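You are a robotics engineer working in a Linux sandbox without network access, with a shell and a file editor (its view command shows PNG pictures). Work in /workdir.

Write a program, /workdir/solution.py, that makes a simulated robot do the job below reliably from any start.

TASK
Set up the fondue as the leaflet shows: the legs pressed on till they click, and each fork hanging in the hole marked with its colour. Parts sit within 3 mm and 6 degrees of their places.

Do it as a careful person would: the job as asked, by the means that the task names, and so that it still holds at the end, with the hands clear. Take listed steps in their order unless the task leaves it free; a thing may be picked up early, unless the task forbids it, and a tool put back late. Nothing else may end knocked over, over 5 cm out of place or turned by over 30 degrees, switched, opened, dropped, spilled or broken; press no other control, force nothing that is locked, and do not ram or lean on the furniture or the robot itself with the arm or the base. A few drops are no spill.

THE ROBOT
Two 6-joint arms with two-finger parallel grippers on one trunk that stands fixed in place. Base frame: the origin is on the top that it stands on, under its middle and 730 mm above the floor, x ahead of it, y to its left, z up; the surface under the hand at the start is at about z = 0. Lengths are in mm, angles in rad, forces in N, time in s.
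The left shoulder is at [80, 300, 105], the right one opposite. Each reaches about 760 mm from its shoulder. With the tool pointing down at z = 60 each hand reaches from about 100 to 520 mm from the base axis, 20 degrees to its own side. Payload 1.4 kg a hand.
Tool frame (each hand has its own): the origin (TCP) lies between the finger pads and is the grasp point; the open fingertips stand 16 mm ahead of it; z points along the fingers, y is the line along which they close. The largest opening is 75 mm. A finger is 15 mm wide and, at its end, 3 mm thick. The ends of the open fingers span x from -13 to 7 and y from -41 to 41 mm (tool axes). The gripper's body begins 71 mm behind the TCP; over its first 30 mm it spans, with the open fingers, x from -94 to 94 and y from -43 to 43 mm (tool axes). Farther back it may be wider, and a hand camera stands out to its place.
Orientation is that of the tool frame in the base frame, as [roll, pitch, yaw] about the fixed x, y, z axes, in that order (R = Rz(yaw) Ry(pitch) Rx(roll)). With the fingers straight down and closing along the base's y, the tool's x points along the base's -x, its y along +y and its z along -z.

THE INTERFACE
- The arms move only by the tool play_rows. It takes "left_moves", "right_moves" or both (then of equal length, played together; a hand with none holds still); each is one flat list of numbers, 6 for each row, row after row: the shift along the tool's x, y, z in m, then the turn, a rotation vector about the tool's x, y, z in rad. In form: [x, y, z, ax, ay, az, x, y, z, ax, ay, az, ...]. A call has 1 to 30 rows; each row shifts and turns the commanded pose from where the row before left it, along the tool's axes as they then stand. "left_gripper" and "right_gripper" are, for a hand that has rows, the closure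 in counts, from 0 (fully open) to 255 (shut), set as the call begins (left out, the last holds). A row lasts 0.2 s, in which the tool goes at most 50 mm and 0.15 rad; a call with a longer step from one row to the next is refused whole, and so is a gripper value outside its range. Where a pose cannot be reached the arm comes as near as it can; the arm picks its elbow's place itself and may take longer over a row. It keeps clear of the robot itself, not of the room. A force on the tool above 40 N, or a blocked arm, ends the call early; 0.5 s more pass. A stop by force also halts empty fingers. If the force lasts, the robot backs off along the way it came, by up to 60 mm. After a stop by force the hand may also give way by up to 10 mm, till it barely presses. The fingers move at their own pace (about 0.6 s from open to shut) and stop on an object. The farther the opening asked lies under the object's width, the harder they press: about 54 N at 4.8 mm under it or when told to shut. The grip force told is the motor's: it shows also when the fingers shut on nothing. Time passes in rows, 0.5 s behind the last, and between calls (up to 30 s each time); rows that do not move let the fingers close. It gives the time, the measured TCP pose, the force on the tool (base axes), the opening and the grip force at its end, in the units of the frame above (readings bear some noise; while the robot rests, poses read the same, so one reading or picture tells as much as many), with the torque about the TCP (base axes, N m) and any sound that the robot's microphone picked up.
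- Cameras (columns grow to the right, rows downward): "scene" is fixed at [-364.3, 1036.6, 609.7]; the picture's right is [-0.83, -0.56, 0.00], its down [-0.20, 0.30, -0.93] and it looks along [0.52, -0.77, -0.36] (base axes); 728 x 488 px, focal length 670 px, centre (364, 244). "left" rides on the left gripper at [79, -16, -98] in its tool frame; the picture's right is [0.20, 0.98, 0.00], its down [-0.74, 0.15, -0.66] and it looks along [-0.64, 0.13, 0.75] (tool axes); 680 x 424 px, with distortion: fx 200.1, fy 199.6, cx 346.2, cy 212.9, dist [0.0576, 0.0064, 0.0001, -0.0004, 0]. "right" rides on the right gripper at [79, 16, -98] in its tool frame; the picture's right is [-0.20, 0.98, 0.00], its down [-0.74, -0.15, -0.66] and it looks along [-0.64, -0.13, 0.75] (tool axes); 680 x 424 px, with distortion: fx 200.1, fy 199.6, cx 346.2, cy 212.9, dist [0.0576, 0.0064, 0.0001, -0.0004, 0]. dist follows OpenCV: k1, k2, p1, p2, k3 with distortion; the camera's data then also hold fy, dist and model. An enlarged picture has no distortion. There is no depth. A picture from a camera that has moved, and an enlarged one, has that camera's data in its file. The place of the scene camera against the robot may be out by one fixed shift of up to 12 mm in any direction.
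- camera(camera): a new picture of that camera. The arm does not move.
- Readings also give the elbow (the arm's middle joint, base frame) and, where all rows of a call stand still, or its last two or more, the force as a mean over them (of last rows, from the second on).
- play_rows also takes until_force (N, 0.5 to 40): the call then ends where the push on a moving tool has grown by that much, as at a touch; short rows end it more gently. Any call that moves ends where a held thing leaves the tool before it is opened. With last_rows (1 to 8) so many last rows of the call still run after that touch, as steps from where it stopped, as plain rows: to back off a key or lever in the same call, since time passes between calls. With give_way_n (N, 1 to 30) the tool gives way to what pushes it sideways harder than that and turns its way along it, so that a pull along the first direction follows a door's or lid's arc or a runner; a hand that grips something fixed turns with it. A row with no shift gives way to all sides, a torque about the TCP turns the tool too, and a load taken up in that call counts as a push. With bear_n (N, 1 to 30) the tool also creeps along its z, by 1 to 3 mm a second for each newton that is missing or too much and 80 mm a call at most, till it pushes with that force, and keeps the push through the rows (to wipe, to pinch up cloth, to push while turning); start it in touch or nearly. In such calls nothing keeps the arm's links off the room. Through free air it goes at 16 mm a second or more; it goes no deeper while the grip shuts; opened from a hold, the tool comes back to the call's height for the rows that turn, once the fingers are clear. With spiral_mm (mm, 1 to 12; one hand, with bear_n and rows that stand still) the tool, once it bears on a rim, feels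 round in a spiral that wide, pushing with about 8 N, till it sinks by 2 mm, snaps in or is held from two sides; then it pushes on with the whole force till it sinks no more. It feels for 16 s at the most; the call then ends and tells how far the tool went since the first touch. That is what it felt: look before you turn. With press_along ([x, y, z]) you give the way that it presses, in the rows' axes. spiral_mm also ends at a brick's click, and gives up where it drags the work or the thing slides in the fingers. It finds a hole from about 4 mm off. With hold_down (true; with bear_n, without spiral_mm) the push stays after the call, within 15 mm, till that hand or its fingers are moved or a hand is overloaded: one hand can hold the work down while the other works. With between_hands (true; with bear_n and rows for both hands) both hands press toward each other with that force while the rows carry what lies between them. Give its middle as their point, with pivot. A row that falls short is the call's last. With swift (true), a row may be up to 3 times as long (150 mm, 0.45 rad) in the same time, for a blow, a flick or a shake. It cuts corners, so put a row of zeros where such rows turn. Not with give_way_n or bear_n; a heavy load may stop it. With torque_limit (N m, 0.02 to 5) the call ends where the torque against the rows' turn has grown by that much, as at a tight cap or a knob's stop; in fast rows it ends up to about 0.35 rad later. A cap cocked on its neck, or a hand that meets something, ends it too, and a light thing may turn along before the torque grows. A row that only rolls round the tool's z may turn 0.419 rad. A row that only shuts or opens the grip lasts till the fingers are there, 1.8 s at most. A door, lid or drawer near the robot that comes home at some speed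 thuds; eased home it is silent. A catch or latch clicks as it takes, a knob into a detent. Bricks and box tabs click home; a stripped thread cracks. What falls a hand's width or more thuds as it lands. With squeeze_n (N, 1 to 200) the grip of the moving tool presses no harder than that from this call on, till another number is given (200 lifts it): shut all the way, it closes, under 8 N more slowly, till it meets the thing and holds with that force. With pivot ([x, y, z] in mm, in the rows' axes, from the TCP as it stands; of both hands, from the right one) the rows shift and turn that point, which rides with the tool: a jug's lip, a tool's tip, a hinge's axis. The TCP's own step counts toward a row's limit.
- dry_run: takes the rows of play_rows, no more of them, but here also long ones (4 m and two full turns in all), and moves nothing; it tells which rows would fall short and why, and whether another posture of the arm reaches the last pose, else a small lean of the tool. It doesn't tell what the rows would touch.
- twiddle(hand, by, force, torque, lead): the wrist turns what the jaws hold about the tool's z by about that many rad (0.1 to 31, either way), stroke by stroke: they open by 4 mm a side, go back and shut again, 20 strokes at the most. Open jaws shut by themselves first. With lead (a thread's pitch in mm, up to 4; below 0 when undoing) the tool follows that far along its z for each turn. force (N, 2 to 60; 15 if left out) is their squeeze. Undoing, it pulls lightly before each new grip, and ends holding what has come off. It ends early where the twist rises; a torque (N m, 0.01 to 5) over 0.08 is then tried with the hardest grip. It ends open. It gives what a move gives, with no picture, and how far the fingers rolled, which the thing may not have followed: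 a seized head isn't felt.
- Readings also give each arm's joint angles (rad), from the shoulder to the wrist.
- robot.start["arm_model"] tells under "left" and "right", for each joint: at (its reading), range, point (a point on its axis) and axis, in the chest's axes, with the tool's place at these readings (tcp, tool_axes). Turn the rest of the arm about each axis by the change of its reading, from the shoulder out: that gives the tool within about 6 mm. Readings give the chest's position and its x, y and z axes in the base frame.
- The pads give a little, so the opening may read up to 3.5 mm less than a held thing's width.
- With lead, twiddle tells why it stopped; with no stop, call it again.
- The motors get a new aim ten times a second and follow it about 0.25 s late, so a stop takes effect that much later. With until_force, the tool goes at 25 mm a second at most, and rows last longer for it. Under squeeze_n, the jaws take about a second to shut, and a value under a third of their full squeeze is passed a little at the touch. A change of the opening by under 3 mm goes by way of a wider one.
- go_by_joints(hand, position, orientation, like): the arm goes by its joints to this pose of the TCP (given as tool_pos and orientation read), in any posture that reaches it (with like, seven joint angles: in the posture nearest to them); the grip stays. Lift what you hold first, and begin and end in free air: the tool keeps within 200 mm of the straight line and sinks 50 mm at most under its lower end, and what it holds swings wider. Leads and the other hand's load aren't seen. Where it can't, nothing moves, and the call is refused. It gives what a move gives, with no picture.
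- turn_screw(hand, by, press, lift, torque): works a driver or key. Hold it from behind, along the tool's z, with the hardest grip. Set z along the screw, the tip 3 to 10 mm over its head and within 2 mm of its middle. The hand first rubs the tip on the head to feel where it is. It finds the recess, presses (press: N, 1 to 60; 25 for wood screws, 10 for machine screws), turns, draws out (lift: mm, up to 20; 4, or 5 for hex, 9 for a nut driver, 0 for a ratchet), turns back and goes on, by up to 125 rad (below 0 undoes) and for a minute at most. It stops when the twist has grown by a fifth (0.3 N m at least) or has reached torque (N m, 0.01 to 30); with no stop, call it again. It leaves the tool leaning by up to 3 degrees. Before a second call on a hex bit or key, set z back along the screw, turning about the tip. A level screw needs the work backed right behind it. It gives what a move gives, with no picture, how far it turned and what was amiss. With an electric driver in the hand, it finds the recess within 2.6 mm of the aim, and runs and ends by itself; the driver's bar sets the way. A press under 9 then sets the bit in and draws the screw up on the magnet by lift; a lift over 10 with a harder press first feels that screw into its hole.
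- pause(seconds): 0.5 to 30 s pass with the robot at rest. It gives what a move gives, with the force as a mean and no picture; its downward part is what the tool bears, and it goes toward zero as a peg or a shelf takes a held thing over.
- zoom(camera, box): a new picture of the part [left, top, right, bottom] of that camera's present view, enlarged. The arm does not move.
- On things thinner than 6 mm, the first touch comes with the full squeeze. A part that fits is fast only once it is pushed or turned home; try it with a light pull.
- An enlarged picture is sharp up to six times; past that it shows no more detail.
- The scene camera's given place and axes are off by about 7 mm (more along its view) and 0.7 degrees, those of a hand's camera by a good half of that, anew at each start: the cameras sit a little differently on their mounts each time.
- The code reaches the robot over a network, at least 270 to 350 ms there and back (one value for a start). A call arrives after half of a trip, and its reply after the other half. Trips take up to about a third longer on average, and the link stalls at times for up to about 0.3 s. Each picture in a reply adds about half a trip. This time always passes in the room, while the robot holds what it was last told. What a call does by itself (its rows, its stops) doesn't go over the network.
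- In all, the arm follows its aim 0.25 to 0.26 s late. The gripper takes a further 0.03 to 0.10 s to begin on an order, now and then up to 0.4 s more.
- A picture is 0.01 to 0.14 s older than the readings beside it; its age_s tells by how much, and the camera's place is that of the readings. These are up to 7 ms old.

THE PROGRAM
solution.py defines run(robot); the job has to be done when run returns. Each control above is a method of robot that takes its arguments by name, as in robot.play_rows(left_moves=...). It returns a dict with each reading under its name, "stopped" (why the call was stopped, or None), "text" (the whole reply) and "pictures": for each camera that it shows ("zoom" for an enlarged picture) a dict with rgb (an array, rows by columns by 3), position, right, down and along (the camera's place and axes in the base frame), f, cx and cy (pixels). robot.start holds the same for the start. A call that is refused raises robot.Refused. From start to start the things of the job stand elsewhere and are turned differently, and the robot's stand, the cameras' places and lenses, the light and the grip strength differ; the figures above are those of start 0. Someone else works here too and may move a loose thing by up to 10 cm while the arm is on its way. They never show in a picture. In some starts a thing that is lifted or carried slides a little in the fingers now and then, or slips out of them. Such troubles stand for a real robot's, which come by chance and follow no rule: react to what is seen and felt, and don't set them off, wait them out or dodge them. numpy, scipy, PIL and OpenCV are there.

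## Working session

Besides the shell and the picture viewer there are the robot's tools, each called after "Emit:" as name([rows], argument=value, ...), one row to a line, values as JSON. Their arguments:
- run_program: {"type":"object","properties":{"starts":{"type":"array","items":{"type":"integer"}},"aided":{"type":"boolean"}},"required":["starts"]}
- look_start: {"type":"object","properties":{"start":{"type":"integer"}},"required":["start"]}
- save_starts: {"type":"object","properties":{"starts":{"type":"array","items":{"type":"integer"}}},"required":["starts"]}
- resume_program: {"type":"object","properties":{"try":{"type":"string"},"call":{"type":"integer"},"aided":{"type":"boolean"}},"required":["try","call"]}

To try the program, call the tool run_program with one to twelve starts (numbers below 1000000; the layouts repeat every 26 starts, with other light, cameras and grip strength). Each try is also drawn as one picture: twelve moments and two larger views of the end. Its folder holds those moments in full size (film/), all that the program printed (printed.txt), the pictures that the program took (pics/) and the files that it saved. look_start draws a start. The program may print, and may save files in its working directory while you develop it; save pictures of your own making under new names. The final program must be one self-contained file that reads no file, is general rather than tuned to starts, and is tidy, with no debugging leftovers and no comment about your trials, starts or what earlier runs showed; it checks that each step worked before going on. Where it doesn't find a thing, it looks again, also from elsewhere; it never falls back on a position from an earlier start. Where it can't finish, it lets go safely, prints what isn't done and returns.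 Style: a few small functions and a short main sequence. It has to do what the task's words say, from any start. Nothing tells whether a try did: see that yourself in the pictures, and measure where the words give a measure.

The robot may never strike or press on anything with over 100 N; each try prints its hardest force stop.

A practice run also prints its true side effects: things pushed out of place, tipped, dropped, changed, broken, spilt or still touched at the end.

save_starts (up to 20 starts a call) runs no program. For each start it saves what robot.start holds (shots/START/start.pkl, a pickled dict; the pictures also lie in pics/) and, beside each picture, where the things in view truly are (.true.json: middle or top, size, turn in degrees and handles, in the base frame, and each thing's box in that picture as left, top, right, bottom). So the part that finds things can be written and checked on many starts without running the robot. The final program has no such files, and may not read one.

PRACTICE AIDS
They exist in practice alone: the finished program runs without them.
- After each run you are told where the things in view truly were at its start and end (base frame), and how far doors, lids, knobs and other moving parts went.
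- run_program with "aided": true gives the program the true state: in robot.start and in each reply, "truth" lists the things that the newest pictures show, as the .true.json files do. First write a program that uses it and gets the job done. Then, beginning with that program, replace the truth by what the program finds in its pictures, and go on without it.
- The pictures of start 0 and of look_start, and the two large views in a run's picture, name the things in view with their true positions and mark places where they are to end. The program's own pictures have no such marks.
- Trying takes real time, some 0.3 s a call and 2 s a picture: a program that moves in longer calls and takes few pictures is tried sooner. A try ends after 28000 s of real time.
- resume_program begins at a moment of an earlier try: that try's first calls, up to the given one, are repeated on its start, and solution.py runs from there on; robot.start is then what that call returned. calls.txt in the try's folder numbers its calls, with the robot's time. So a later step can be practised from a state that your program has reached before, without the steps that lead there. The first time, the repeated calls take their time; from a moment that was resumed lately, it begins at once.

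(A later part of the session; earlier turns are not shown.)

```bash
cd /workdir; wc -l dev/src/*.py; cat dev/src/4_arm.py
```

```text
  168 dev/src/1_geom.py
  122 dev/src/2_parts.py
  201 dev/src/3_vision.py
  247 dev/src/4_arm.py
  217 dev/src/5_task.py
  327 dev/src/6_main.py
 1282 total
# ---------------------------------------------------------------- moving

SLACK = np.array([.002, .002, .002, .003, .003, .003])       # errors of the joints that change as they move
ROW = np.array([1e3, 1e3, 1e3, 1, 1, 1])                     # the units of a row
HOME = np.array([0, -.5, 1.75, 1.5, 0, 0])
ARM_BALLS = {0: [(0, 0, -70, 42), (20, 0, 0, 50)],           # link: x, y, z and radius of the balls that cover it
             1: [(0, 0, 70, 36), (0, 0, 130, 36), (0, 0, 200, 36), (0, 0, 264, 50)],
             2: [(-55, 0, 50, 45), (-60, 0, 120, 30), (-60, 0, 180, 30), (-60, 0, 245, 42)],
             3: [(-55, 0, 74, 38), (0, 0, 74, 34)],
             6: [(-44, 0, -125, 32), (-44, 0, -90, 32), (10, 0, -110, 16), (45, 0, -110, 16)]
             + [(x, y, -72, 18) for x in (-78, -44, -10) for y in (-28, 28)]}
POST = [block(53, 0, 45), block(36, 45, 80), block(24, 0, 540, at=shift(3, 0, 80) @ spin('y', -.34))]
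FEET = [block(0, 0, 52, (33, 101), at=shift(60, y)) for y in (-300, 300)]    # the robot keeps its hands out of these


class Arm:
    """One arm: its readings, its errors as far as they are known, and its moves."""

    def __init__(self, robot, belief, side):
        self.robot, self.belief, self.side = robot, belief, side
        self.offsets, self.slack = belief.add([.03] * 6), belief.add(SLACK)
        self.stand = belief.add([8, 8, 8, .015, .025, .01])
        self.camera = belief.add([3, 3.5, 5, .006, .006, .006])
        self.white, self.held, self.heard = np.ones(3, np.float32), None, ''
        self.bias = self.idle_bias = np.zeros(6)             # how far the aim has to lie off a wanted posture
        self.take(robot.start)
        self.aim, self.seen = frames(side, self.q)[-1], self.q

    def take(self, reply):
        tool = shift(*reply[self.side + '_tool_pos'])
        tool[:3, :3] = Rotation.from_euler('xyz', reply[self.side + '_orientation']).as_matrix()
        self.q, self.opening = joints(self.side, tool), reply[self.side + '_opening']
        self.posture = reply[self.side + '_joint angles']
        self.heard += str(reply.get('heard', ''))
        self.force = np.array(reply[self.side + '_ft_force'])  #DEV

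    def heard_click(self):
        return 'snap' in self.heard or 'click' in self.heard

    def mount(self, x=None):
        return MOUNT[self.side] @ as_pose((self.belief.x if x is None else x)[..., self.camera])

    def links(self, x=None, q=None):
        x, q = self.belief.x if x is None else x, self.q if q is None else q
        stand = as_pose(x[..., self.stand])
        return [stand @ link for link in frames(self.side, q + x[..., self.offsets] + x[..., self.slack])]

    def pose(self, x=None, q=None):
        """Where the tool truly is."""
        return self.links(x, q)[-1]

    def solve(self, tool):
        """The joint readings at which the tool truly has this pose."""
        x = self.belief.x
        return joints(self.side, inv(as_pose(x[self.stand])) @ tool) - x[self.offsets] - x[self.slack]

    def relax(self, q):
        """Lets the belief forget the joints' slack, as far as they have moved since the last picture."""
        keep, self.seen = np.exp(-norm(q - self.seen) / .3), q
        self.belief.loosen(self.slack, SLACK * np.sqrt(1 - keep ** 2), keep)

    def balls(self, q, extra=()):
        """Middles and radii of balls that cover the arm, and of further ones given in the tool's frame."""
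        links = self.links(q=q)
        camera = [*MOUNT[self.side][:3, 3] + [4, 0, -6], 20]
        groups = [(i, np.reshape(balls, (-1, 4))) for i, balls in [*ARM_BALLS.items(), (6, camera), (6, extra)]]
        return (np.concatenate([apply(links[i], balls[:, :3]) for i, balls in groups], -2),
                np.concatenate([balls[:, 3] for _, balls in groups]))

    def hand(self):
        load = (self.held.kind, inv(self.pose()) @ self.held.pose()) if self.held else ()
        return hand_balls(self.opening, *load)

    def rows(self, path, pace):
        """The rows that lead the aim through these joint angles, and the aim after each."""
        rows, aims, start = [], [self.aim], joints(self.side, self.aim)
        for q in np.array(path) + self.bias:
            tools = frames(self.side, np.linspace(start, q, 21))[-1]
            steps = as_step(inv(tools[:-1]) @ tools[1:]) * 20
            count = int(max(norm(steps[:, :3], axis=1).max(), norm(steps[:, 3:], axis=1).max() * 250) / pace) + 1
            for tool in frames(self.side, np.linspace(start, q, count + 1)[1:])[-1]:
                rows.append(np.round(as_step(inv(aims[-1]) @ tool) / ROW, 4))
                aims.append(aims[-1] @ as_pose(rows[-1] * ROW))
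            start = q
        return rows, aims[1:]

    def allows(self, path):
        """Whether the robot, which keeps clear of itself, would follow the path."""
        rows = min((self.rows(path, pace)[0] for pace in (50, 100, 200)), key=lambda rows: len(rows) > 30)
        return self.side + ' hand would fall short' not in self.robot.dry_run(**self.moves(rows))

    def reaches(self, tool):
        """Whether the robot would take up this pose, by whatever way."""
        q = self.solve(tool) + self.bias
        if not np.isfinite(q).all():
            return False
        reply = self.robot.dry_run(**self.moves(as_step(inv(self.aim) @ frames(self.side, q)[-1]) / ROW))
        short = reply.get(self.side + ' hand would fall short')
        return not short or 'another posture of the arm reaches' in short

    def moves(self, rows):
        return {self.side + '_moves': np.ravel(rows).tolist()}

    def play(self, path, pace=30, **options):
        if not np.isfinite(path).all():
            raise Trouble('a pose is out of reach')
        rows, aims = self.rows(path, pace)
        for i in range(0, len(rows), 30):
            reply = self.robot.play_rows(**self.moves(rows[i:i + 30]), **options)
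            self.take(reply)
            self.aim = aims[i:i + 30][-1]
            if reply['stopped'] or 'out of reach' in reply['text']:
                near = not reply['stopped'] and norm(joints(self.side, self.aim) - self.bias - self.q) < .15
                DEBUG('  SHORT', near, reply['stopped'])  #DEV
                if not (near and self.reset_aim(self.aim)):
                    self.reset_aim(frames(self.side, np.clip(self.q + self.bias, LOW, HIGH))[-1])
                    raise Trouble(reply['stopped'] or 'the arm cannot get there')

    def reset_aim(self, aim):
        """Rows count from the robot's own aim, which a stop or a short row shifts; this sets it anew."""
        self.aim = aim
        try:
            self.take(self.robot.go_by_joints(hand=self.side, position=aim[:3, 3].tolist(), like=self.posture,
                                              orientation=Rotation.from_matrix(aim[:3, :3]).as_euler('xyz').tolist()))
        except self.robot.Refused:
            return False
        return True

    def grip(self, opening):
        here = joints(self.side, self.aim) - self.bias
        self.play([here] * 3, **{self.side + '_gripper': int(round(255 * (1 - opening / 75)))})

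    def shiver(self, path):
        """Follows the path with a small, dying tremor, which frees the joints of their friction."""
        path = np.concatenate([path, [path[-1]] * 8])
        size = np.r_[np.full(len(path) - 9, 1.6), np.linspace(1.8, .6, 8), 0] * (-1) ** np.arange(len(path))
        self.play(path + size[:, None] * FRICTION * [1, 1, -1, -1, -1, 1] * 1.2)

    def settle(self, tool, within=1.0):
        """Brings the tool to this pose, learning on the way how far its load pulls it off the aim."""
        q, before = self.solve(tool), (self.bias, self.idle_bias)
        for _ in range(4):
            self.shiver([q])
            self.bias = self.bias + (q - self.q) - np.clip(.7 * (q - self.q), -.7 * FRICTION, .7 * FRICTION)
            self.idle_bias = self.idle_bias if self.held else self.bias
            miss = difference(self.pose(), tool)
            DEBUG('  settle', miss * DEG, 'bias', self.bias * 1e3, 'F', self.force)  #DEV
            if norm(miss * [1, 1, .3, 60, 60, 60]) < within:
                return
        if miss[2] > 3.5 or norm(miss[:2]) > 6:
            self.bias, self.idle_bias = before
            raise Trouble('something is in the way')

    def glide(self, tool, pace=6):
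        """Moves the tool in a straight line."""
        start = self.pose()
        step = as_step(inv(start) @ tool)
        path = self.solve(start @ as_pose(np.linspace(0, step, int(norm(step[:3]) / pace) + 3)))
        self.play(path[1:] + FRICTION * np.clip(np.diff(path, axis=0) / .001, -1, 1))

    def rise(self, height, pace=6):
        self.glide(shift(z=max(height, 0)) @ self.pose(), pace)

    def picture(self, points=None):
        """An enlarged picture of the part of the view that holds these points."""
        lens = self.robot.start['pictures'][self.side]
        size = np.array(lens['rgb'].shape[1::-1])
        middle, half = size / 2, size / 2
        if points is not None:
            seen = apply(inv(self.pose() @ self.mount()), points)
            rays = np.clip(seen[:, :2] / np.maximum(seen[:, 2:], 10), -2, 2)
            pixels = rays * (1 + .06 * (rays ** 2).sum(1, keepdims=True)) * lens['f'] + [lens['cx'], lens['cy']]
            beyond = (abs(pixels - middle) - half).max(1)
            pixels = np.clip(pixels[beyond < max(beyond.min(), 0) + 15], 0, size)
            low, high = pixels.min(0), pixels.max(0)
            half = size / 2 * np.clip(((high - low) / size).max(), .2, 1)
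            middle = np.clip((low + high) / 2, half, size - half)
        box = [int(v) for v in np.r_[middle - half, middle + half]]
        return Picture(self, self.robot.zoom(camera=self.side, box=box)['pictures']['zoom'])


def hand_balls(opening, kind=None, pose=None):
    """Balls that cover the fingers and a thing of that kind held at that pose in the tool's frame."""
    balls = [np.c_[front + share * (back - front), np.linspace(-1, 8, 6)]
             for front, back in (finger_edges(opening, side) for side in (-1, 1)) for share in (0, .33, .67, 1)]
    for b in kind.blocks if kind else []:
        for z in np.linspace(-b.half[2], b.half[2], 2 + int(b.half[2] / 10)):
            points = apply(pose @ b.pose, circle(b.radius, z, 3 + int(b.radius / 5)))
            balls.append(np.c_[points, np.zeros(len(points))])
    return np.vstack(balls)


def clearance(arm, q, extra, blocks):
    """How far the arm stays from the blocks, the table and itself; below 0 where it cannot have the posture."""
    room = np.full(q.shape[:-1], -50.0)
    wrist_ahead = frames(arm.side, q * [0, 1, 1, 1, 0, 0])[4][..., 0, 3] > 95
    valid = ((q > LOW) & (q < HIGH)).all(-1) & wrist_ahead
    found = []
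    for some in np.array_split(q[valid], valid.sum() // 40 + 1) if valid.any() else []:
        middles, radii = arm.balls(some, extra)
        outside = np.minimum(gaps(middles[:, 2:], blocks).min(-1), middles[:, 2:, 2]) - radii[2:]
        apart = norm(middles[:, 10:, None] - middles[:, None, :5], axis=-1) - radii[10:, None] - radii[:5]
        found += list(np.minimum(outside.min(1), apart.min((1, 2)) + 4))
    room[valid] = found
    return room


def stations(way, count):
    """Postures along a way, closest together near its ends."""
    length = np.r_[0, np.cumsum(norm(np.diff(way, axis=0), axis=1) + 1e-9)]
    at = length[-1] * np.sin(np.linspace(0, PI / 2, count)) ** 2
    return np.stack([np.interp(at, length, angles) for angles in way.T], -1)


def route(arm, goal, extra, blocks):
    """Joint angles of a short way to the goal that keeps well clear of everything."""
    if not ((goal > LOW) & (goal < HIGH)).all():
        raise Trouble('a pose is out of reach')
    start = np.clip(arm.q, LOW + .002, HIGH - .002)
    ends = clearance(arm, np.array([start, goal]), extra, blocks)

    def crowding(ways, count):
        q = np.array([stations(way, count) for way in ways])
        wanted = np.minimum(ends[0] + 80 * norm(q - start, axis=-1), ends[1] + 80 * norm(q - goal, axis=-1))
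        return np.maximum(np.minimum(wanted, 28) - clearance(arm, q, extra, blocks), 0) * 28 / wanted.clip(14, 28)

    ways, refused = np.linspace(start, goal, 4)[None], []
    for attempt in range(22):
        lack = crowding(ways[:1], 140).max()
        if lack < 3 + .7 * attempt:
            DEBUG('  route', attempt, 'ends', ends, 'lack %.1f' % lack)  #DEV
            if arm.allows(ways[0, 1:]):
                return ways[0, 1:]
            refused.append(ways[0])
        trials = np.resize(ways, (40, 4, 6))
        vias = trials[:, 1:3]
        vias += RANDOM.random((40, 1, 1)) ** (1 + attempt) * (HOME - vias) * [0, 1, 1, 1, 0, 0]
        vias += RANDOM.normal(size=vias.shape) * RANDOM.uniform(.02, .25, (40, 1, 1))
        vias[:] = np.clip(vias, LOW + .1, HIGH - .1)
        ways = np.concatenate([ways, trials])
        lack = crowding(ways, 32 + attempt)
        length = norm(np.diff(ways, axis=1), axis=-1).sum(1)
        shunned = sum(np.exp(-((ways - way) ** 2).sum((1, 2))) for way in refused)
        ways = ways[np.argsort(lack.max(1) + 3 * lack.mean(1) + 2 * length + 8 * shunned)[:4]]
    raise Trouble('there is no clear way')
```

```bash
cd /workdir; cat dev/src/6_main.py
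```

```text
# ---------------------------------------------------------------- handling a part

Grip = namedtuple('Grip', 'holds width opening cost')
Job = namedtuple('Job', 'thing grips lift carrier seat sink turning drop press nudges',
                 defaults=(0, 0, (0, 0, -1.3, 1.3)))
HOVER = 14                                                   # how far above the mouth of its seat a thing arrives
AROUND = spin('z', np.arange(48) * PI / 24)
GRIPPED = [.8, .8, .5, .02, .02, .02]                        # how far a thing may move as the fingers shut
TILTS = np.radians(np.arange(-50, 61, 10))[:, None]
FREE = np.zeros(48)                                          # the cost of each heading AROUND the wanted one
ALIGNED = np.tile([0] + [1] * 23, 2)
FIXED = np.ravel([[cost] + [np.inf] * 11 for cost in (0, 8, 12, 8)])    # quarter turns serve as a stop on the way


def pinches(height, depth, width, opening, asides=(0,)):
    """Tool poses, by tilt and heading, that pinch a round thing at this height, so far ahead of the tool's centre.

    Pinches with the very tips are the last resort, for a thing that has fallen flat on the table.
    """
    return [Grip(AROUND @ shift(0, aside, height) @ spin('y', PI - TILTS) @ shift(1, 0, -ahead), width, opening, cost)
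            for aside in asides for ahead, cost in [(depth, 0), (13.5, 30)][:1 + (depth < 10)]]


def effort(table, arm, tools, rise, opening, but=()):
    """How awkward each tool pose is, together with the one so far above it; infinite if it cannot be had."""
    q = arm.solve(np.array([tools, shift(z=rise) @ tools]))
    spare = np.minimum(q - LOW, HIGH - q).min((0, -1))
    q[:, ~(spare > .02)] = np.nan
    room = clearance(arm, q, hand_balls(opening), table.obstacles(arm, but)).min(0)
    tilt = np.arcsin(-tools[..., 2, 0].clip(-1, 1))
    cost = (8 / room.clip(.1, 16) + .004 / spare.clip(.01, .4) ** 2 + 2 * (tilt - .17) ** 2 + 40 * (tilt - .7).clip(0) ** 2
            + q[0] ** 2 @ [.1, .4, 0, 0, 1.5, .1])
    return np.where(room > 1, cost, np.inf)


def blindness(table, arm, job, tools):
    """How badly the camera would see the mouth of the seat from each tool pose."""
    cameras, mouth = tools @ arm.mount(), (job.carrier.pose() @ job.seat @ shift(z=job.sink))[:3, 3]
    seen = apply(inv(cameras), mouth[None])[..., 0, :]
    rays = np.linspace(mouth, cameras[..., :3, 3], 21)[2:9]
    room = gaps(rays, [b._replace(bore=-1e3) for b in table.blocks([job.thing])]).min((0, -1))
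    return 5 * (-seen[..., 1] / seen[..., 2] - .6).clip(0) + 3 * ramp(3 - room, 8)


def placing_effort(table, arm, job, tools, width):
    hover = job.sink + HOVER
    return (effort(table, arm, tools, hover, width + 14, [job.thing])
            + blindness(table, arm, job, shift(z=hover) @ tools))


def choose_grip(table, job, attempt):
    """The arm, grip and tool pose that best suit both taking the thing and putting it in its place."""
    choices = []
    for arm in table.arms:
        for grip in job.grips:
            take = effort(table, arm, job.thing.pose() @ grip.holds, job.lift, grip.opening)
            put = placing_effort(table, arm, job, job.carrier.pose() @ job.seat @ grip.holds, grip.width)
            put = np.min([np.roll(put, -i, 1) + cost for i, cost in enumerate(job.turning)], 0)
            choices.append((take + put + grip.cost - attempt * RANDOM.random(take.shape) ** 8, arm, grip))
    for _ in range(150):
        cost, arm, grip = min(choices, key=lambda choice: choice[0].min())
        best = np.unravel_index(cost.argmin(), cost.shape)
        DEBUG(' grip', arm.side, best, 'cost %.2f h%.0f' % (cost[best], grip.holds[5, 0, 2, 3]))  #DEV
        if np.isinf(cost[best]):
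            break
        table.park(arm)
        if abs(arm.opening - grip.opening) > 2:
            arm.grip(grip.opening)
        tool = job.thing.pose() @ grip.holds[best]
        if all(arm.reaches(shift(*p) @ tool) for p in [*circle(2.5, -2, 4), (0, 0, job.lift)]):
            return arm, grip, grip.holds[best]
        cost += np.exp(-4 * norm((grip.holds - grip.holds[best])[..., :3], axis=(2, 3)) ** 2)
        cost[best] = np.inf
    job.thing.lost = True
    raise Trouble('no grip suits it')


def grasp(table, arm, thing, grip, hold):
    """Comes down on the thing, looking at it on the way, and shuts the fingers on it."""
    thing.loosen(flat(3, .03))
    for height in (20, 0, None):
        if table.observe(table.close_up(arm, thing), thing) <= 0:
            thing.lost = True
            raise Trouble('it is not where it was')
        if height is not None:
            arm.glide(shift(z=height + 2) @ thing.pose() @ hold)
            arm.settle(shift(z=height) @ thing.pose() @ hold, 2.5 if height else 1.4)
    DEBUG(' at grasp', as_step(inv(thing.pose() @ hold) @ arm.pose()) * DEG)  #DEV
    arm.grip(0)
    DEBUG(' opening', arm.opening)  #DEV
    if not max(1, grip.width - 4.5) < arm.opening < grip.width + 4:
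        arm.grip(grip.opening)
        thing.lost = True
        raise Trouble('the grip missed it')
    arm.held, thing.origin, thing.grip_height = thing, thing.pose(), hold[2, 3]
    thing.hand_to(arm)
    thing.loosen(GRIPPED)
    if len(thing.kind.turns) == 1:                           # the fingers centre a round thing
        table.belief.insist(lambda x: inv(thing.pose(x) @ hold) @ arm.pose(x), [9, .15, 9, .004, 1, .004])
    thing.first_hold = inv(arm.pose()) @ thing.pose()


def pick_up(table, job, attempt):
    arm, grip, hold = choose_grip(table, job, attempt)
    above = shift(z=job.lift) @ job.thing.pose() @ hold
    table.approach(arm, arm.solve(above))
    try:
        grasp(table, arm, job.thing, grip, hold)
    finally:
        arm.rise((above - arm.pose())[2, 3], 3)


def tool_for(arm, job, seat, height):
    """The tool pose that holds the thing so high above its seat."""
    return shift(z=height) @ job.carrier.pose() @ seat @ inv(job.thing.pose()) @ arm.pose()


def offset(job, seat):
    return difference(job.thing.pose(), job.carrier.pose() @ seat)


def check_hold(table, arm):
    """Sees how the thing now lies in the fingers: as before, slid along its axis, or askew."""
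    aside = min(arm.held.kind.blocks[0].radius / 7, 4)
    slides = {1: [.1, .1, .15, .003, .003, .04], .87: [.4, .4, 6, .006, .006, .04], .66: [aside, aside, 6, .1, .1, .1]}
    picture = table.close_up(arm, arm.held)
    if not table.sees(picture, [arm.held], arm.held, slides):
        raise Trouble('it cannot be seen in the fingers')
    return picture


def sees_board(table, arm, job):
    """Sees just where the board stands, by its own outline and by those of the parts on it."""
    parts = [thing for thing in table.things if thing.installed and thing is not job.carrier]
    parts.sort(key=lambda thing: -thing.kind.blocks[0].radius)
    for part in (part for part in parts if part.carrier):
        part.loosen([.25, .25, .2, .003, .003, .005])
    picture, slides = table.close_up(arm, job.carrier), {1: flat(.3, .003), .87: flat(6, .06)}
    table.board.lost = not table.sees(picture, [job.carrier, *parts], table.board, slides)
    return not table.board.lost


def line_up(table, arm, job, nudge):
    """Carries the thing to just above its seat, till the camera shows it in line."""
    check_hold(table, arm)
    sight = -(inv(job.thing.pose()) @ arm.pose() @ arm.mount())[:2, 3]
    seats = job.seat @ AROUND @ shift(*sight * nudge / norm(sight))
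    cost = placing_effort(table, arm, job, tool_for(arm, job, seats, 0), arm.opening)
    seat = seats[np.argmin(np.minimum(cost, 50) + job.turning)]
    table.travel(arm, arm.solve(tool_for(arm, job, seat, job.sink + HOVER)))
    for gap in (HOVER, 4, 4, 4, 4):
        arm.settle(tool_for(arm, job, seat, job.sink + gap), 1 if gap < HOVER else 2.5)
        picture = check_hold(table, arm)
        if not sees_board(table, arm, job):
            raise Trouble('the board is not where it was')
        table.observe(picture, job.carrier)
        miss = offset(job, seat)
        DEBUG(' hover', miss * DEG)  #DEV
        if gap < HOVER and norm(miss * [1, 1, .2, 30, 30, 10]) < 1:
            break
    if norm(miss[:2]) > 2.5:
        raise Trouble('it does not come in line')
    return seat


def push_in(arm, job, seat):
    """Lowers the thing into its seat in short steps, each of which has to arrive."""
    arm.heard = ''
    for height in np.r_[np.arange(job.sink - 5, job.drop + 4, -12), job.drop]:
        arm.shiver(np.linspace(arm.q, arm.solve(tool_for(arm, job, seat, height - 2)), 10))
        miss = offset(job, seat)
        DEBUG(' down to', height, miss * DEG, 'F', arm.force)  #DEV
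        if miss[2] > min(height + 4.5, job.sink - 2.7) or norm(miss[:2]) > (3 if job.press else 6):
            raise Trouble('it does not go into its seat')
        if job.press:
            return press(arm, job, seat)


def press(arm, job, seat):
    """Presses the thing straight down, harder and harder, till it clicks."""
    q, point = arm.solve(tool_for(arm, job, seat, 0)), job.thing.pose()[:3, 3]
    levers = np.array([np.cross(link[:3, 'xyz'.index(axis)], link[:3, 3] - point)[2]
                       for link, axis in zip(arm.links(), 'zyyyxz')])
    with suppress(Trouble):
        for force in range(8, job.press, 5):
            arm.play([q + levers * force / STIFFNESS], 2.5)
            DEBUG(' press', force, offset(job, seat) * DEG, 'F', arm.force, arm.heard)  #DEV
            if arm.heard_click():
                break
        arm.play([q], 6)
    job.thing.clicked = arm.heard_click()
    if not job.thing.clicked:
        raise Trouble('it does not click')


def let_go(arm):
    arm.held.hand_to(None)
    arm.held, arm.bias = None, arm.idle_bias
    arm.play([arm.q])
    arm.grip(min(arm.opening + 16, 75))
    arm.rise(35)


def inspect(table, arm, job, seat):
    """Sees how the thing sits, now that the hand is off it."""
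    job.thing.put(seat, [1.5, 1.5, 2, .03, .03, .06], job.carrier)
    seen = sees_board(table, arm, job) and table.observe(table.close_up(arm, job.thing), job.thing) > 0
    job.thing.lost = not (seen or job.thing.clicked)
    DEBUG(' check', not job.thing.lost, offset(job, seat) * DEG)  #DEV


def is_done(job):
    if job.press or job.thing.lost or isinstance(job.thing.carrier, Arm):
        return job.thing.clicked
    off = inv(job.carrier.pose() @ job.seat) @ job.thing.pose()
    turn = heading(off) if job.turning is FIXED else 0
    return max(norm(off[:2, 3]), abs(off[2, 3])) < 3 and off[2, 2] > np.cos(.1) and abs(turn) < .065


def back_off(table, job):
    """Lifts a held thing clear of its seat, or notes that it has slipped out."""
    arm = job.thing.carrier
    arm.grip(0)
    if arm.opening < 1:
        job.thing.lost = True
        job.thing.put(shift(*job.thing.pose()[:2, 3]), ASTRAY)
        let_go(arm)
    else:
        floor = max((job.carrier.pose() @ job.seat)[2, 3] + job.sink + HOVER, job.thing.origin[2, 3] + job.lift)
        arm.rise(floor - job.thing.pose()[2, 3])
        job.thing.loosen([.2, .2, .5, .015, .015, .02])


def put_back(table, job):
    """Lowers a held thing into the place that it was taken from; if it misses that too, no slide is believed."""
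    arm, seat = job.thing.carrier, inv(job.carrier.pose()) @ job.thing.origin
    table.travel(arm, arm.solve(tool_for(arm, job, seat, job.lift)))
    try:
        arm.settle(tool_for(arm, job, seat, job.lift - 5))
        push_in(arm, job._replace(sink=job.lift - 15, drop=0, press=0), seat)
    except Trouble:
        job.thing.put(job.thing.first_hold, flat(.1), arm)
        raise
    let_go(arm)


def set_down(table, job):
    """Lowers a held thing till it rests on whatever is below it."""
    arm, height = job.thing.carrier, job.thing.pose()[2, 3]
    below = inv(table.board.pose()) @ shift(z=-height) @ job.thing.pose()
    with suppress(Trouble):
        push_in(arm, job._replace(carrier=table.board, sink=height, drop=0, press=0), below)
    let_go(arm)


def attempt_job(table, job, attempt):
    """Takes the job up from wherever the attempt before has left it."""
    thing = job.thing
    if thing.carrier in table.arms:
        back_off(table, job)
    if thing.carrier in table.arms and attempt % len(job.nudges) == 0:
        put_back(table, job)
    for other in table.things:
        if other.lost and other is not thing:
            table.find_again(other, other.pose())
    if thing.lost:
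        guesses = [] if thing.origin is None else [job.carrier.pose() @ job.seat, thing.origin]
        table.find_again(thing, *guesses, thing.pose())
    if is_done(job):
        return thing.hand_to(job.carrier)
    if thing.carrier not in table.arms:
        pick_up(table, job, attempt)
    arm = thing.carrier
    seat = line_up(table, arm, job, job.nudges[attempt % len(job.nudges)])
    push_in(arm, job, seat)
    let_go(arm)
    inspect(table, arm, job, seat)


def succeeds(table, name, step, *arguments):
    try:
        step(table, *arguments)
    except (Trouble, table.robot.Refused) as trouble:
        print(f'{name}: {trouble}')
        DEBUG('TROUBLE', trouble)  #DEV
        return False
    return True


def install(table, job):
    for attempt in range(12):
        DEBUG('==', job.thing.name)  #DEV
        succeeds(table, job.thing.name, attempt_job, job, attempt)
        if is_done(job):
            job.thing.installed = True
            return True
    for step in back_off, put_back, back_off, put_back, set_down:
        if job.thing.carrier in table.arms:
            succeeds(table, job.thing.name, step, job)
    return False


def plan(board, cup, light, legs, ring, pot, forks):
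    jobs = [Job(cup, pinches(14, 10, 48, 66) + pinches(16, 12, 4, 20, (-22, 22)), 30, board, shift(z=11), 5, FREE),
            Job(light, pinches(12, 12, 38, 54), 30, cup, shift(z=9), 10, FREE, drop=4)]
    jobs += [Job(leg, pinches(56, 4, 15, 40), 45, board, pin @ shift(z=16), 12, FREE, press=30)
             for leg, pin in zip(legs, PINS)]
    jobs += [Job(ring, pinches(3.5, 8, 48, 70, (-72, 72)), 45, board, shift(z=86), 11, FIXED),
             Job(pot, pinches(60, 6, 3, 36, (-57, 57)), 45, ring, shift(z=-7) @ spin('z', -PI / 4), 14, FIXED)]
    grips = pinches(134, 4, 14, 40) + pinches(120, 4, 14, 40)
    return jobs + [Job(forks[c], grips, 86, ring, HOLES[c] @ shift(z=-64), 71, ALIGNED, nudges=(-1, -2.5, .5, -4))
                   for c in ('blue', 'green', 'yellow', 'red')]


def set_up(table):
    jobs = plan(*find_kit(table))
    while jobs and install(table, jobs[0]):
        jobs.pop(0)
    if jobs:
        raise Trouble(', '.join(job.thing.name for job in jobs))


def run(robot):
    table = Table(robot)
    if succeeds(table, 'Not done', set_up):
        print('The fondue is set up.')
    succeeds(table, 'Parking the arms', Table.park)
```

```bash
cd /workdir; ls -d runs/033*; awk '/#### job 7/{f=1} f' runs/033_start170/debug.txt | cut -c1-220 | head -70
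```

```text
runs/033_start156
runs/033_start158
runs/033_start159
runs/033_start161
runs/033_start162
runs/033_start170
runs/033_start174
runs/033_start175
runs/033_start177
runs/033_start178
runs/033_start180
runs/033_start181
#### job 7 call 406 t 725.9
== pot
 grip right (10, 17) cost 16.27 h66
  route 4 ends [23.6 19.7] lack 1.9
   fit 521 c418 pot OK n334 s0.74 u2 [-4.   1.4  0.3  0.1  0.  -1.1  0.1] 2.5px/mm
  settle [-1.   1.1  1.1 -0.   0.1  0.1] bias [ 0.8 -2.9  1.3 -0.5  0.4 -1.3] F [ 0.3  0.6 -0.6]
   fit 522 c421 pot OK n358 s0.63 u2 [ 0.5  0.5  1.  -0.   0.1 -0.1 -0.2] 2.6px/mm
  settle [-1.3  0.4  1.8  0.1  0.   0.3] bias [ 1.3 -1.1  0.4 -1.4  0.5 -2.6] F [ 0.5 -1.5  0.2]
  settle [ 0.2  0.4  1.4 -0.  -0.1 -0.1] bias [ 1.  -0.1 -0.1 -1.4  0.3 -2.2] F [-4.   6.2 -1.3]
   fit 523 c425 pot BAD n311 s0.32 u6 [ 0.7 -0.7 -2.4 -0.2 -0.2  0.   0.1] 3.0px/mm
TROUBLE it is not where it was
== pot
  route 4 ends [19.8 87.6] lack 2.7
  route 0 ends [87.5 87.4] lack 0.0
candidate [ 396 -824    0] 1.45
spot pot [ 396. -824.    0.] 149 ++
 grip right (9, 17) cost 14.29 h66
  route 4 ends [87.5 25.7] lack 4.4
   fit 524 c442 pot OK n72 s0.74 u0 [-0.4 -0.5 -1.1  0.5 -0.4  0.1 -0. ] 1.4px/mm
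   fit 525 c444 pot OK n310 s0.80 u3 [-4.   0.3 -2.2  0.1 -0.2 -0.9  0.2] 2.3px/mm
  settle [-0.7 -0.1 -1.3  0.1  0.2  0.1] bias [ 1.4 -1.1  0.7 -2.3  0.4 -2.6] F [ 5.7 -8.1  2.3]
   fit 526 c447 pot OK n361 s0.76 u10 [ 2.   1.2  0.9 -0.2 -0.1 -0.4 -0.3] 2.5px/mm
  settle [-0.1  1.3 -2.4  0.1  0.4 -0.2] bias [ 1.1 -1.8  0.2 -3.3  0.4 -2.3] F [-1.8  2.5 -0.5]
  settle [-1.2 -0.1 -2.2  0.2  0.2  0.1] bias [ 1.6 -2.  -1.7 -2.3  0.1 -2.8] F [-2.1  4.2 -1.2]
   fit 527 c451 pot OK n370 s0.62 u2 [ 0.1 -1.2 -1.  -0.1 -0.2  0.1 -0.4] 2.6px/mm
 at grasp [ 0.3 -2.3  1.3  0.3 -0.   0.3]
 opening 4.8
TROUBLE a pose is out of reach
== pot
TROUBLE a pose is out of reach
== pot
TROUBLE a pose is out of reach
== pot
TROUBLE a pose is out of reach
== pot
TROUBLE a pose is out of reach
== pot
TROUBLE a pose is out of reach
== pot
TROUBLE a pose is out of reach
== pot
TROUBLE a pose is out of reach
== pot
TROUBLE a pose is out of reach
== pot
TROUBLE a pose is out of reach
== pot
TROUBLE a pose is out of reach
TROUBLE a pose is out of reach
TROUBLE a pose is out of reach
TROUBLE a pose is out of reach
TROUBLE a pose is out of reach
 down to 0.0 [-1.2 -1.2  0.6  0.1 -0.2  0. ] F [-3.3  6.6 -0.9]
TROUBLE pot, blue fork, green fork, yellow fork, red fork
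  route 3 ends [19.7 87.8] lack 0.0
```

```bash
cd /workdir; cat dev/src/1_geom.py; cat dev/src/5_task.py
```

```text
"""Sets up the fondue: cup, tea light, four legs, ring, pot and four forks, in the leaflet's order.

The hand cameras find each part by its colours and then fit its outline. One Kalman filter holds
the places of all parts and the errors of both arms, so every picture also calibrates the arm.
Lengths are in mm, angles in rad; a pose is a 4 x 4 matrix, and most functions take stacks of them.
"""
from collections import namedtuple
from contextlib import suppress

import cv2
import numpy as np
from scipy.linalg import block_diag
from scipy.ndimage import gaussian_filter1d
from scipy.spatial.transform import Rotation

inv, norm, PI = np.linalg.inv, np.linalg.norm, np.pi
RANDOM = np.random.default_rng(0)


class Trouble(Exception):
    """A step did not work."""


# ---------------------------------------------------------------- geometry

def shift(x=0, y=0, z=0):
    offset = np.stack(np.broadcast_arrays(x, y, z), -1)
    pose = np.tile(np.eye(4), offset.shape[:-1] + (1, 1))
    pose[..., :3, 3] = offset
    return pose


def spin(axis, angle):
    i, j = {'x': (1, 2), 'y': (2, 0), 'z': (0, 1)}[axis]
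    pose = np.tile(np.eye(4), np.shape(angle) + (1, 1))
    pose[..., i, i] = pose[..., j, j] = np.cos(angle)
    pose[..., j, i], pose[..., i, j] = np.sin(angle), -np.sin(angle)
    return pose


def as_pose(step):
    """The pose for a step of six numbers: a shift and a rotation vector."""
    step = np.array(step, float)
    pose = shift(step[..., 0], step[..., 1], step[..., 2])
    turn = Rotation.from_rotvec(step[..., 3:].reshape(-1, 3)).as_matrix()
    pose[..., :3, :3] = turn.reshape(step.shape[:-1] + (3, 3))
    return pose


def as_step(pose):
    turn = Rotation.from_matrix(pose[..., :3, :3].reshape(-1, 3, 3).copy()).as_rotvec()
    return np.concatenate([pose[..., :3, 3], turn.reshape(pose.shape[:-2] + (3,))], -1)


def apply(pose, points):
    return points @ np.swapaxes(pose[..., :3, :3], -1, -2) + pose[..., None, :3, 3]


def difference(pose, wanted):
    """How far a pose is off a wanted one: the shift along the base's axes, and the turn."""
    return np.r_[(pose - wanted)[:3, 3], as_step(inv(wanted) @ pose)[3:]]


def heading(pose):
    return np.arctan2(pose[..., 1, 0], pose[..., 0, 0])


def circle(radius, z, count=12, start=0.0):
    angle = start + np.arange(count) * 2 * PI / count
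    return np.c_[radius * np.cos(angle), radius * np.sin(angle), np.full(count, z)]


class Belief:
    """A Kalman filter. What it is asked or told is a pose, given as a function of its state."""

    def __init__(self):
        self.x, self.cov = np.zeros(0), np.zeros((0, 0))

    def add(self, sigma):
        self.x = np.r_[self.x, np.zeros(len(sigma))]
        self.cov = block_diag(self.cov, np.diag(np.square(sigma)))
        return np.arange(len(self.x) - len(sigma), len(self.x))

    def saved(self):
        return self.x.copy(), self.cov.copy()

    def restore(self, saved):
        self.x, self.cov = (field.copy() for field in saved)

    def loosen(self, span, sigma, keep=1.0, pivot=0):
        """Grows less sure of a pose, as if it had shifted and turned about a point so high on its axis."""
        scale, lever = np.ones(len(self.x)), np.eye(6)
        scale[span], lever[0, 4], lever[1, 3] = keep, -pivot, pivot
        self.x, self.cov = self.x * scale, self.cov * np.outer(scale, scale)
        self.cov[np.ix_(span, span)] += lever * np.square(sigma) @ lever.T

    def predict(self, function):
        """Gives the pose, its slope against the state and its covariance."""
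        poses = function(self.x + 1e-5 * np.eye(len(self.x) + 1, len(self.x), -1))
        slope = as_step(inv(poses[0]) @ poses[1:]).T / 1e-5
        return poses[0], slope, slope @ self.cov @ slope.T

    def update(self, slope, before, step, after):
        """Takes in that a predicted pose was found a step off, its covariance going from before to after."""
        gain = self.cov @ slope.T @ inv(before)
        self.x = self.x + gain @ step
        self.cov = self.cov - gain @ (before - after) @ gain.T
        self.cov = (self.cov + self.cov.T) / 2

    def insist(self, function, sigma):
        """Takes in that the pose is the identity, to within sigma."""
        pose, slope, cov = self.predict(function)
        self.update(slope, cov + np.diag(np.square(sigma)), as_step(inv(pose)), 0)

    def redefine(self, span, function):
        """Lets the span stand for the error of this pose from now on."""
        pose, slope, _ = self.predict(function)
        change = np.eye(len(self.x))
        change[span] = slope
        self.x[span], self.cov = 0, change @ self.cov @ change.T
        return pose


# ---------------------------------------------------------------- the robot's build

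SIGN = {'left': -1, 'right': 1}
MOUNT = {'left': as_pose([78.7, -16.3, -98, -.5997, -.4877, 1.3039]),
         'right': as_pose([78.7, 16.3, -98, -.5152, -.6324, 1.6901])}
LINKS = [(shift(20), 'y'), (shift(z=264), 'y'), (shift(-60, 0, 245), 'y'), (shift(z=74), 'x'), (shift(), 'z')]
FLANGE = shift(44, 0, 166.3)
LOW = np.array([-2.58, -1.536, .42, -1.536, -1.536, -2.059])
HIGH = np.array([2.58, 2.059, 3.054, 1.536, 1.536, 2.059])
FRICTION = np.array([.005, .010, .011, .007, .007, .006])    # how far each joint trails its aim
STIFFNESS = np.array([75, 75, 75, 10, 10, 10]) * 1e3         # N mm per rad


def frames(side, q):
    """The poses of the six links and of the tool at these joint angles."""
    out = [shift(60, -300 * SIGN[side], 105) @ spin('z', q[..., 0])]
    for i, (offset, axis) in enumerate(LINKS, 1):
        out.append(out[-1] @ offset @ spin(axis, q[..., i]))
    return out + [out[-1] @ FLANGE]


def joints(side, tool):
    """The joint angles for a pose of the tool; nan where it is too far."""
    x, y, z = np.moveaxis((tool @ inv(FLANGE))[..., :3, 3] - [60, -300 * SIGN[side], 105], -1, 0)
    yaw = np.arctan2(y, x)
    rest = spin('z', -yaw) @ tool
    pitch = np.arctan2(rest[..., 0, 2], rest[..., 2, 2]) % (2 * PI)
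    out, up = np.hypot(x, y) - 20 - 74 * np.sin(pitch), z - 74 * np.cos(pitch)
    upper, fore = 264, np.hypot(60, 245)
    cosine = (out ** 2 + up ** 2 - upper ** 2 - fore ** 2) / (2 * upper * fore)
    bend = np.arccos(np.where(abs(cosine) < 1, cosine, np.nan))
    shoulder = np.arctan2(out, up) - np.arctan2(fore * np.sin(bend), upper + fore * cosine)
    elbow = bend + np.arctan2(60, 245)
    return np.stack([yaw, shoulder, elbow, pitch - shoulder - elbow, np.arcsin(np.clip(-rest[..., 1, 2], -1, 1)),
                     np.arctan2(rest[..., 1, 0], rest[..., 1, 1])], -1)


def finger_edges(opening, side):
    """The outer front edge and the inner back edge of a finger, from the tip on, in the tool's frame."""
    along = np.array([0, 10, 20, 32, 48, 62])
    front = np.c_[np.full(6, 7), side * (opening / 2 + np.array([1.1, 3.4, 4.9, 7.8, 14.6, 20.3])), 16 - along]
    back = np.c_[[-.4, -12.5, -21.7, -31.4, -44.5, -75], side * (opening / 2 + .04 * along - .56), 16 - along]
    return front, back


# ---------------------------------------------------------------- the table

LYING = shift(z=7.5) @ spin('z', np.arange(48) * PI / 24) @ spin('y', PI / 2)    # the stances of a fallen rod
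ASTRAY = [8, 8, 6, .08, .08, .08]                            # the uncertainty of a thing that has left its place


class Table:
    """What is known of the arms and of the things on the table."""

    def __init__(self, robot):
        self.robot, self.belief, self.board = robot, Belief(), None
        self.arms = [Arm(robot, self.belief, side) for side in SIGN]
        self.things, self.loose, self.fixed, self.views = [], [], list(POST), []

    def blocks(self, but=()):
        return self.fixed + [b for thing in self.things if thing not in but and not thing.lost
                             for b in thing.blocks()]

    def obstacles(self, arm, but=()):
        """All that this arm must not touch once the other one is parked."""
        other = next(a for a in self.arms if a is not arm)
        balls = [block(r, -r, r, at=shift(*m)) for m, r in zip(*other.balls(parked(other)))]
        return self.blocks(but) + FEET + balls[:14]

    def travel(self, arm, goal):
        arm.play(route(arm, goal, arm.hand(), self.obstacles(arm, [arm.held])), 18 if arm.held else 30)

    def approach(self, arm, goal):
        """Travels with an empty hand, and stops short of the goal to see whether anything there has been moved."""
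        way = np.vstack([arm.q, route(arm, goal, arm.hand(), self.obstacles(arm))])
        way = np.vstack(np.linspace(way[:-1], way[1:], 6, axis=1)[:, 1:])
        halt = np.argmax(norm((arm.pose(q=way) - arm.pose(q=goal))[:, :3, 3], axis=1) < 70)
        arm.play(way[:halt])
        self.check_loose(arm)
        arm.play(way[halt:])

    def check_loose(self, arm):
        near = [thing for thing in self.loose if not thing.installed and norm((thing.pose() - arm.pose())[:2, 3]) < 260]
        arm.relax(arm.q)
        picture, before = near and arm.picture(), self.belief.saved()
        for thing in near:
            thing.loosen([4, 4, 2, .02, .02, .05])
            thing.lost = self.observe(picture, thing) < -4
            self.belief.restore(before)
            if thing.lost:
                raise Trouble(f'the {thing.name} is not where it was')

    def park(self, but=None):
        for arm in self.arms:
            if arm is not but and norm(arm.q - parked(arm)) > .1:
                self.travel(arm, parked(arm))

    def observe(self, picture, thing):
        """The evidence that the picture shows the thing near where it is believed."""
        picture.arm.relax(picture.q)
        screens = self.blocks([thing])
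        picture.name = thing.name  #DEV
        return fit(self.belief, picture, lambda x: inv(picture.pose(x)) @ thing.pose(x),
                   lambda view: outline(picture, view, thing.kind, screens))

    def close_up(self, arm, thing):
        arm.relax(arm.q)
        doubt = 3 * np.sqrt(self.belief.predict(lambda x: inv(arm.pose(x)) @ thing.pose(x))[2][:3, :3].trace()) + 7
        points = apply(thing.pose(), np.vstack([points[::6] for _, points in thing.kind.outlines]))
        return arm.picture(np.vstack([points + way * doubt for way in np.r_[np.eye(3), -np.eye(3)]]))

    def sees(self, picture, things, mover, slides):
        """Whether the picture shows the things; a larger slide of the mover counts only if it fits clearly better."""
        before, trials = self.belief.saved(), []
        for trust, sigma in slides.items():
            self.belief.restore(before)
            mover.loosen(sigma)
            trials.append((sum(self.observe(picture, thing) for thing in things) * trust, self.belief.saved()))
        evidence, best = max(trials, key=lambda trial: trial[0])
        DEBUG('  sees', mover.name, [round(trial[0]) for trial in trials], 'SLID' if evidence > max(trials[0][0], 0) else '')  #DEV
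        if evidence > 0:
            self.belief.restore(best)
        return evidence > 0

    def survey(self, turn=0.0):
        """Takes pictures of the whole table from high up, with one arm after the other."""
        self.views = []
        for arm in self.arms:
            self.park(arm)
            way = SIGN[arm.side]
            for yaw, wrist in (-.7, 1), (-.2, 1), (.4, 1), (.6, -1), (-.1, -1), (-.7, -1):
                self.travel(arm, HOME + way * np.array([yaw + turn, 0, 0, 0, -.6 * wrist, 1.9 * wrist]))
                self.views.append(arm.picture())

    def peer(self, x, y):
        """Adds two pictures of a place on the table, from two sides and as near as is safe."""
        arm, place = self.arms[int(y < 0)], np.array([[x, y, 30]])
        self.park(arm)
        yaw = np.arctan2(y + 300 * SIGN[arm.side], x - 60)
        for wrist in (-1, 1) if arm.q[5] < 0 else (1, -1):
            turn, lean, nod, side, roll = RANDOM.uniform([-.7, 0, -.5, -.7, .6], [.7, .6, 0, .3, 1.9], (400, 5)).T
            q = HOME + np.c_[yaw + turn, lean, -lean, nod, side * wrist, roll * wrist]
            seen = apply(inv(arm.pose(q=q) @ arm.mount()), place)[:, 0]
            room = clearance(arm, q, arm.hand(), self.obstacles(arm, [arm.held]))
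            cost = norm(seen, axis=1) + 2 * norm(seen[:, :2] + seen[:, 2:] * [0, .3], axis=1) - 50 * room.clip(max=35)
            self.travel(arm, q[cost.argmin()])
            self.views.append(arm.picture())

    def confirm(self, thing, pose, sigma):
        """Whether most of the pictures from above show the thing's outline about there."""
        before, place = self.belief.saved(), (thing.base, thing.carrier)
        thing.put(pose, sigma)
        views = sorted(self.views, key=lambda view: norm((inv(view.pose()) @ pose)[:2, 3] + [0, 150]))
        seen = np.sign([self.observe(view, thing) for view in views] if thing.kind.outlines else [1])
        DEBUG('spot', thing.name, pose[:3, 3], round(np.degrees(heading(pose))), ''.join(['', '+', '-'][int(s)] for s in seen))  #DEV
        if seen.sum() <= 0:
            self.belief.restore(before)
            thing.base, thing.carrier = place
        return seen.sum() > 0

    def spot(self, thing, stances, sigma, near, within, free=True):
        """Whether the pictures from above show the thing: its colours propose a place, its outline proves it."""
        poses = scan(self.views, thing.kind.spots, stances, free & (norm(TABLE[..., :2] - near, axis=-1) < within))
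        return any(self.confirm(thing, pose, sigma) for pose, _ in zip(poses, range(8)))

    def search(self, thing, stances, sigma, near, within):
        """Spots the thing where nothing else stands, if need be in new pictures and farther off."""
        taken = [b._replace(bore=-1e3) for b in self.blocks([thing])]
        heights, levels = np.unique(stances[:, 2, 3], return_inverse=True)
        free = np.array([[gaps(row + [0, 0, z + 3], taken).min(-1) > 1 for row in TABLE] for z in heights])[levels]
        for turn in (.2, -.2, None):
            if self.spot(thing, stances, sigma, near, within, free):
                return
            if turn:
                self.survey(turn)
                for way in (-1, 1):
                    self.peer(near[0], near[1] + way * min(within / 2, 330))
                within += 250
        raise Trouble(f'the {thing.name} is nowhere to be seen')

    def add(self, name, kind, pose, sigma, carrier):
        thing = Thing(self.belief, name, kind)
        thing.put(pose, sigma, carrier)
        self.things.append(thing)
        return thing

    def find(self, name, kind, height, near, within):
        thing = Thing(self.belief, name, kind)
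        sigma = flat(8 if self.things else 25, .06 if len(kind.turns) > 1 else .001)
        self.search(thing, shift(z=height) @ spin('z', kind.turns), sigma, near, within)
        self.things.append(thing)
        return thing

    def find_again(self, thing, *guesses):
        """Looks for a thing that has left its place: near the poses guessed, then standing or lying anywhere."""
        near, radius, upright = thing.pose()[:2, 3], thing.kind.blocks[0].radius, spin('z', thing.kind.turns)
        self.views = []
        self.peer(*near)
        for pose in guesses:
            stances = shift(z=pose[2, 3]) @ spin('z', heading(pose)) @ upright
            if self.spot(thing, stances, ASTRAY, pose[:2, 3], min(4 * radius, 120)):
                break
        else:
            stances = np.r_[stances, upright, LYING] if radius < 10 else np.r_[stances, upright]
            self.search(thing, stances, ASTRAY, near, 200)
        thing.lost = False


def parked(arm):
    return HOME + [-.7 * SIGN[arm.side], .5, -.5, 0, 0, 0]


def tune_camera(table, arm):
    """Takes the camera's colour cast from the survey, and its place on the hand from the fingers' outline."""
    views = [view for view in table.views if view.arm is arm]
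    pixels = np.vstack([view.rgb[view.free > 0][::9] for view in views]) + 1
    arm.white = np.median(pixels / pixels.mean(1, keepdims=True), 0)
    for view in views:
        lines = [line for side in (-1, 1) for front, back in [finger_edges(view.opening, side)]
                 for line in (front[::side], back[:5][::-side])]
        free, view.free = view.free, np.ones_like(view.free)
        view.rgb /= arm.white
        view.name = 'fingers'  #DEV
        fit(table.belief, view, lambda x: inv(arm.mount(x)),
            lambda pose: join([trace(view, pose, line, 'dim', 40) for line in lines]))
        view.free = free


def find_kit(table):
    """Finds all parts, the racks that hold them and the leaflet, and notes the unknown room beyond the legs."""
    for arm in table.arms:
        arm.play([HOME + arm.q * [1, 0, 0, 0, 0, 1], parked(arm)])
    table.survey()
    for arm in table.arms:
        tune_camera(table, arm)
    board = table.board = table.find('board', BOARD, 0, (250, 0), 1000)
    middle = board.pose()[:2, 3]
    ring = table.find('ring', RING, 14, middle, 600)
    leaflet = table.find('leaflet', LEAFLET, 0, middle, 400)
    for aside in (-300, 380):
        table.peer(middle[0] - 30, middle[1] + aside)
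    forks = {c: table.find(c + ' fork', FORK[c], 15, middle, 600) for c in COLOURS}
    for thing, within in (board, 4), (leaflet, 60):          # fine marks show only once the cameras agree
        table.spot(thing, spin('z', thing.kind.turns), flat(8, .06), thing.pose()[:2, 3], within)
    pegs = table.find('peg board', PEG_BOARD, 0, middle, 600)
    legs = [table.add('leg', LEG, peg, [.4, .4, .2, .015, .015, .001], pegs) for peg in PEGS]
    places = np.array([fork.pose()[:2, 3] for fork in forks.values()])
    along = np.linalg.svd(places - places.mean(0))[2][0]
    holder = shift(*places.mean(0)) @ spin('z', np.arctan2(along[1], along[0]))
    for fork in forks.values():
        fork.base = fork.belief.redefine(fork.span, lambda x: fork.pose(x) @ spin('z', heading(holder)))
    table.add('fork holder', HOLDER, inv(forks['red'].pose()) @ holder, flat(1), forks['red']).hand_to(None)
    table.add('ring rest', REST, shift(), flat(1), ring).hand_to(None)
    outmost = max((leg.pose()[1, 3] - middle[1] for leg in legs), key=abs)
    table.fixed.append(block(0, 0, 136, (300, 150), at=shift(450, middle[1] + outmost + 208 * np.sign(outmost))))
    pot, cup, light = table.loose = [table.find(name, kind, 0, middle, 600)
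                                     for name, kind in (('pot', POT), ('cup', CUP), ('tea light', LIGHT))]
    board.loosen(flat(1, .1))
    board.installed = True
    return board, cup, light, legs, ring, pot, forks
```

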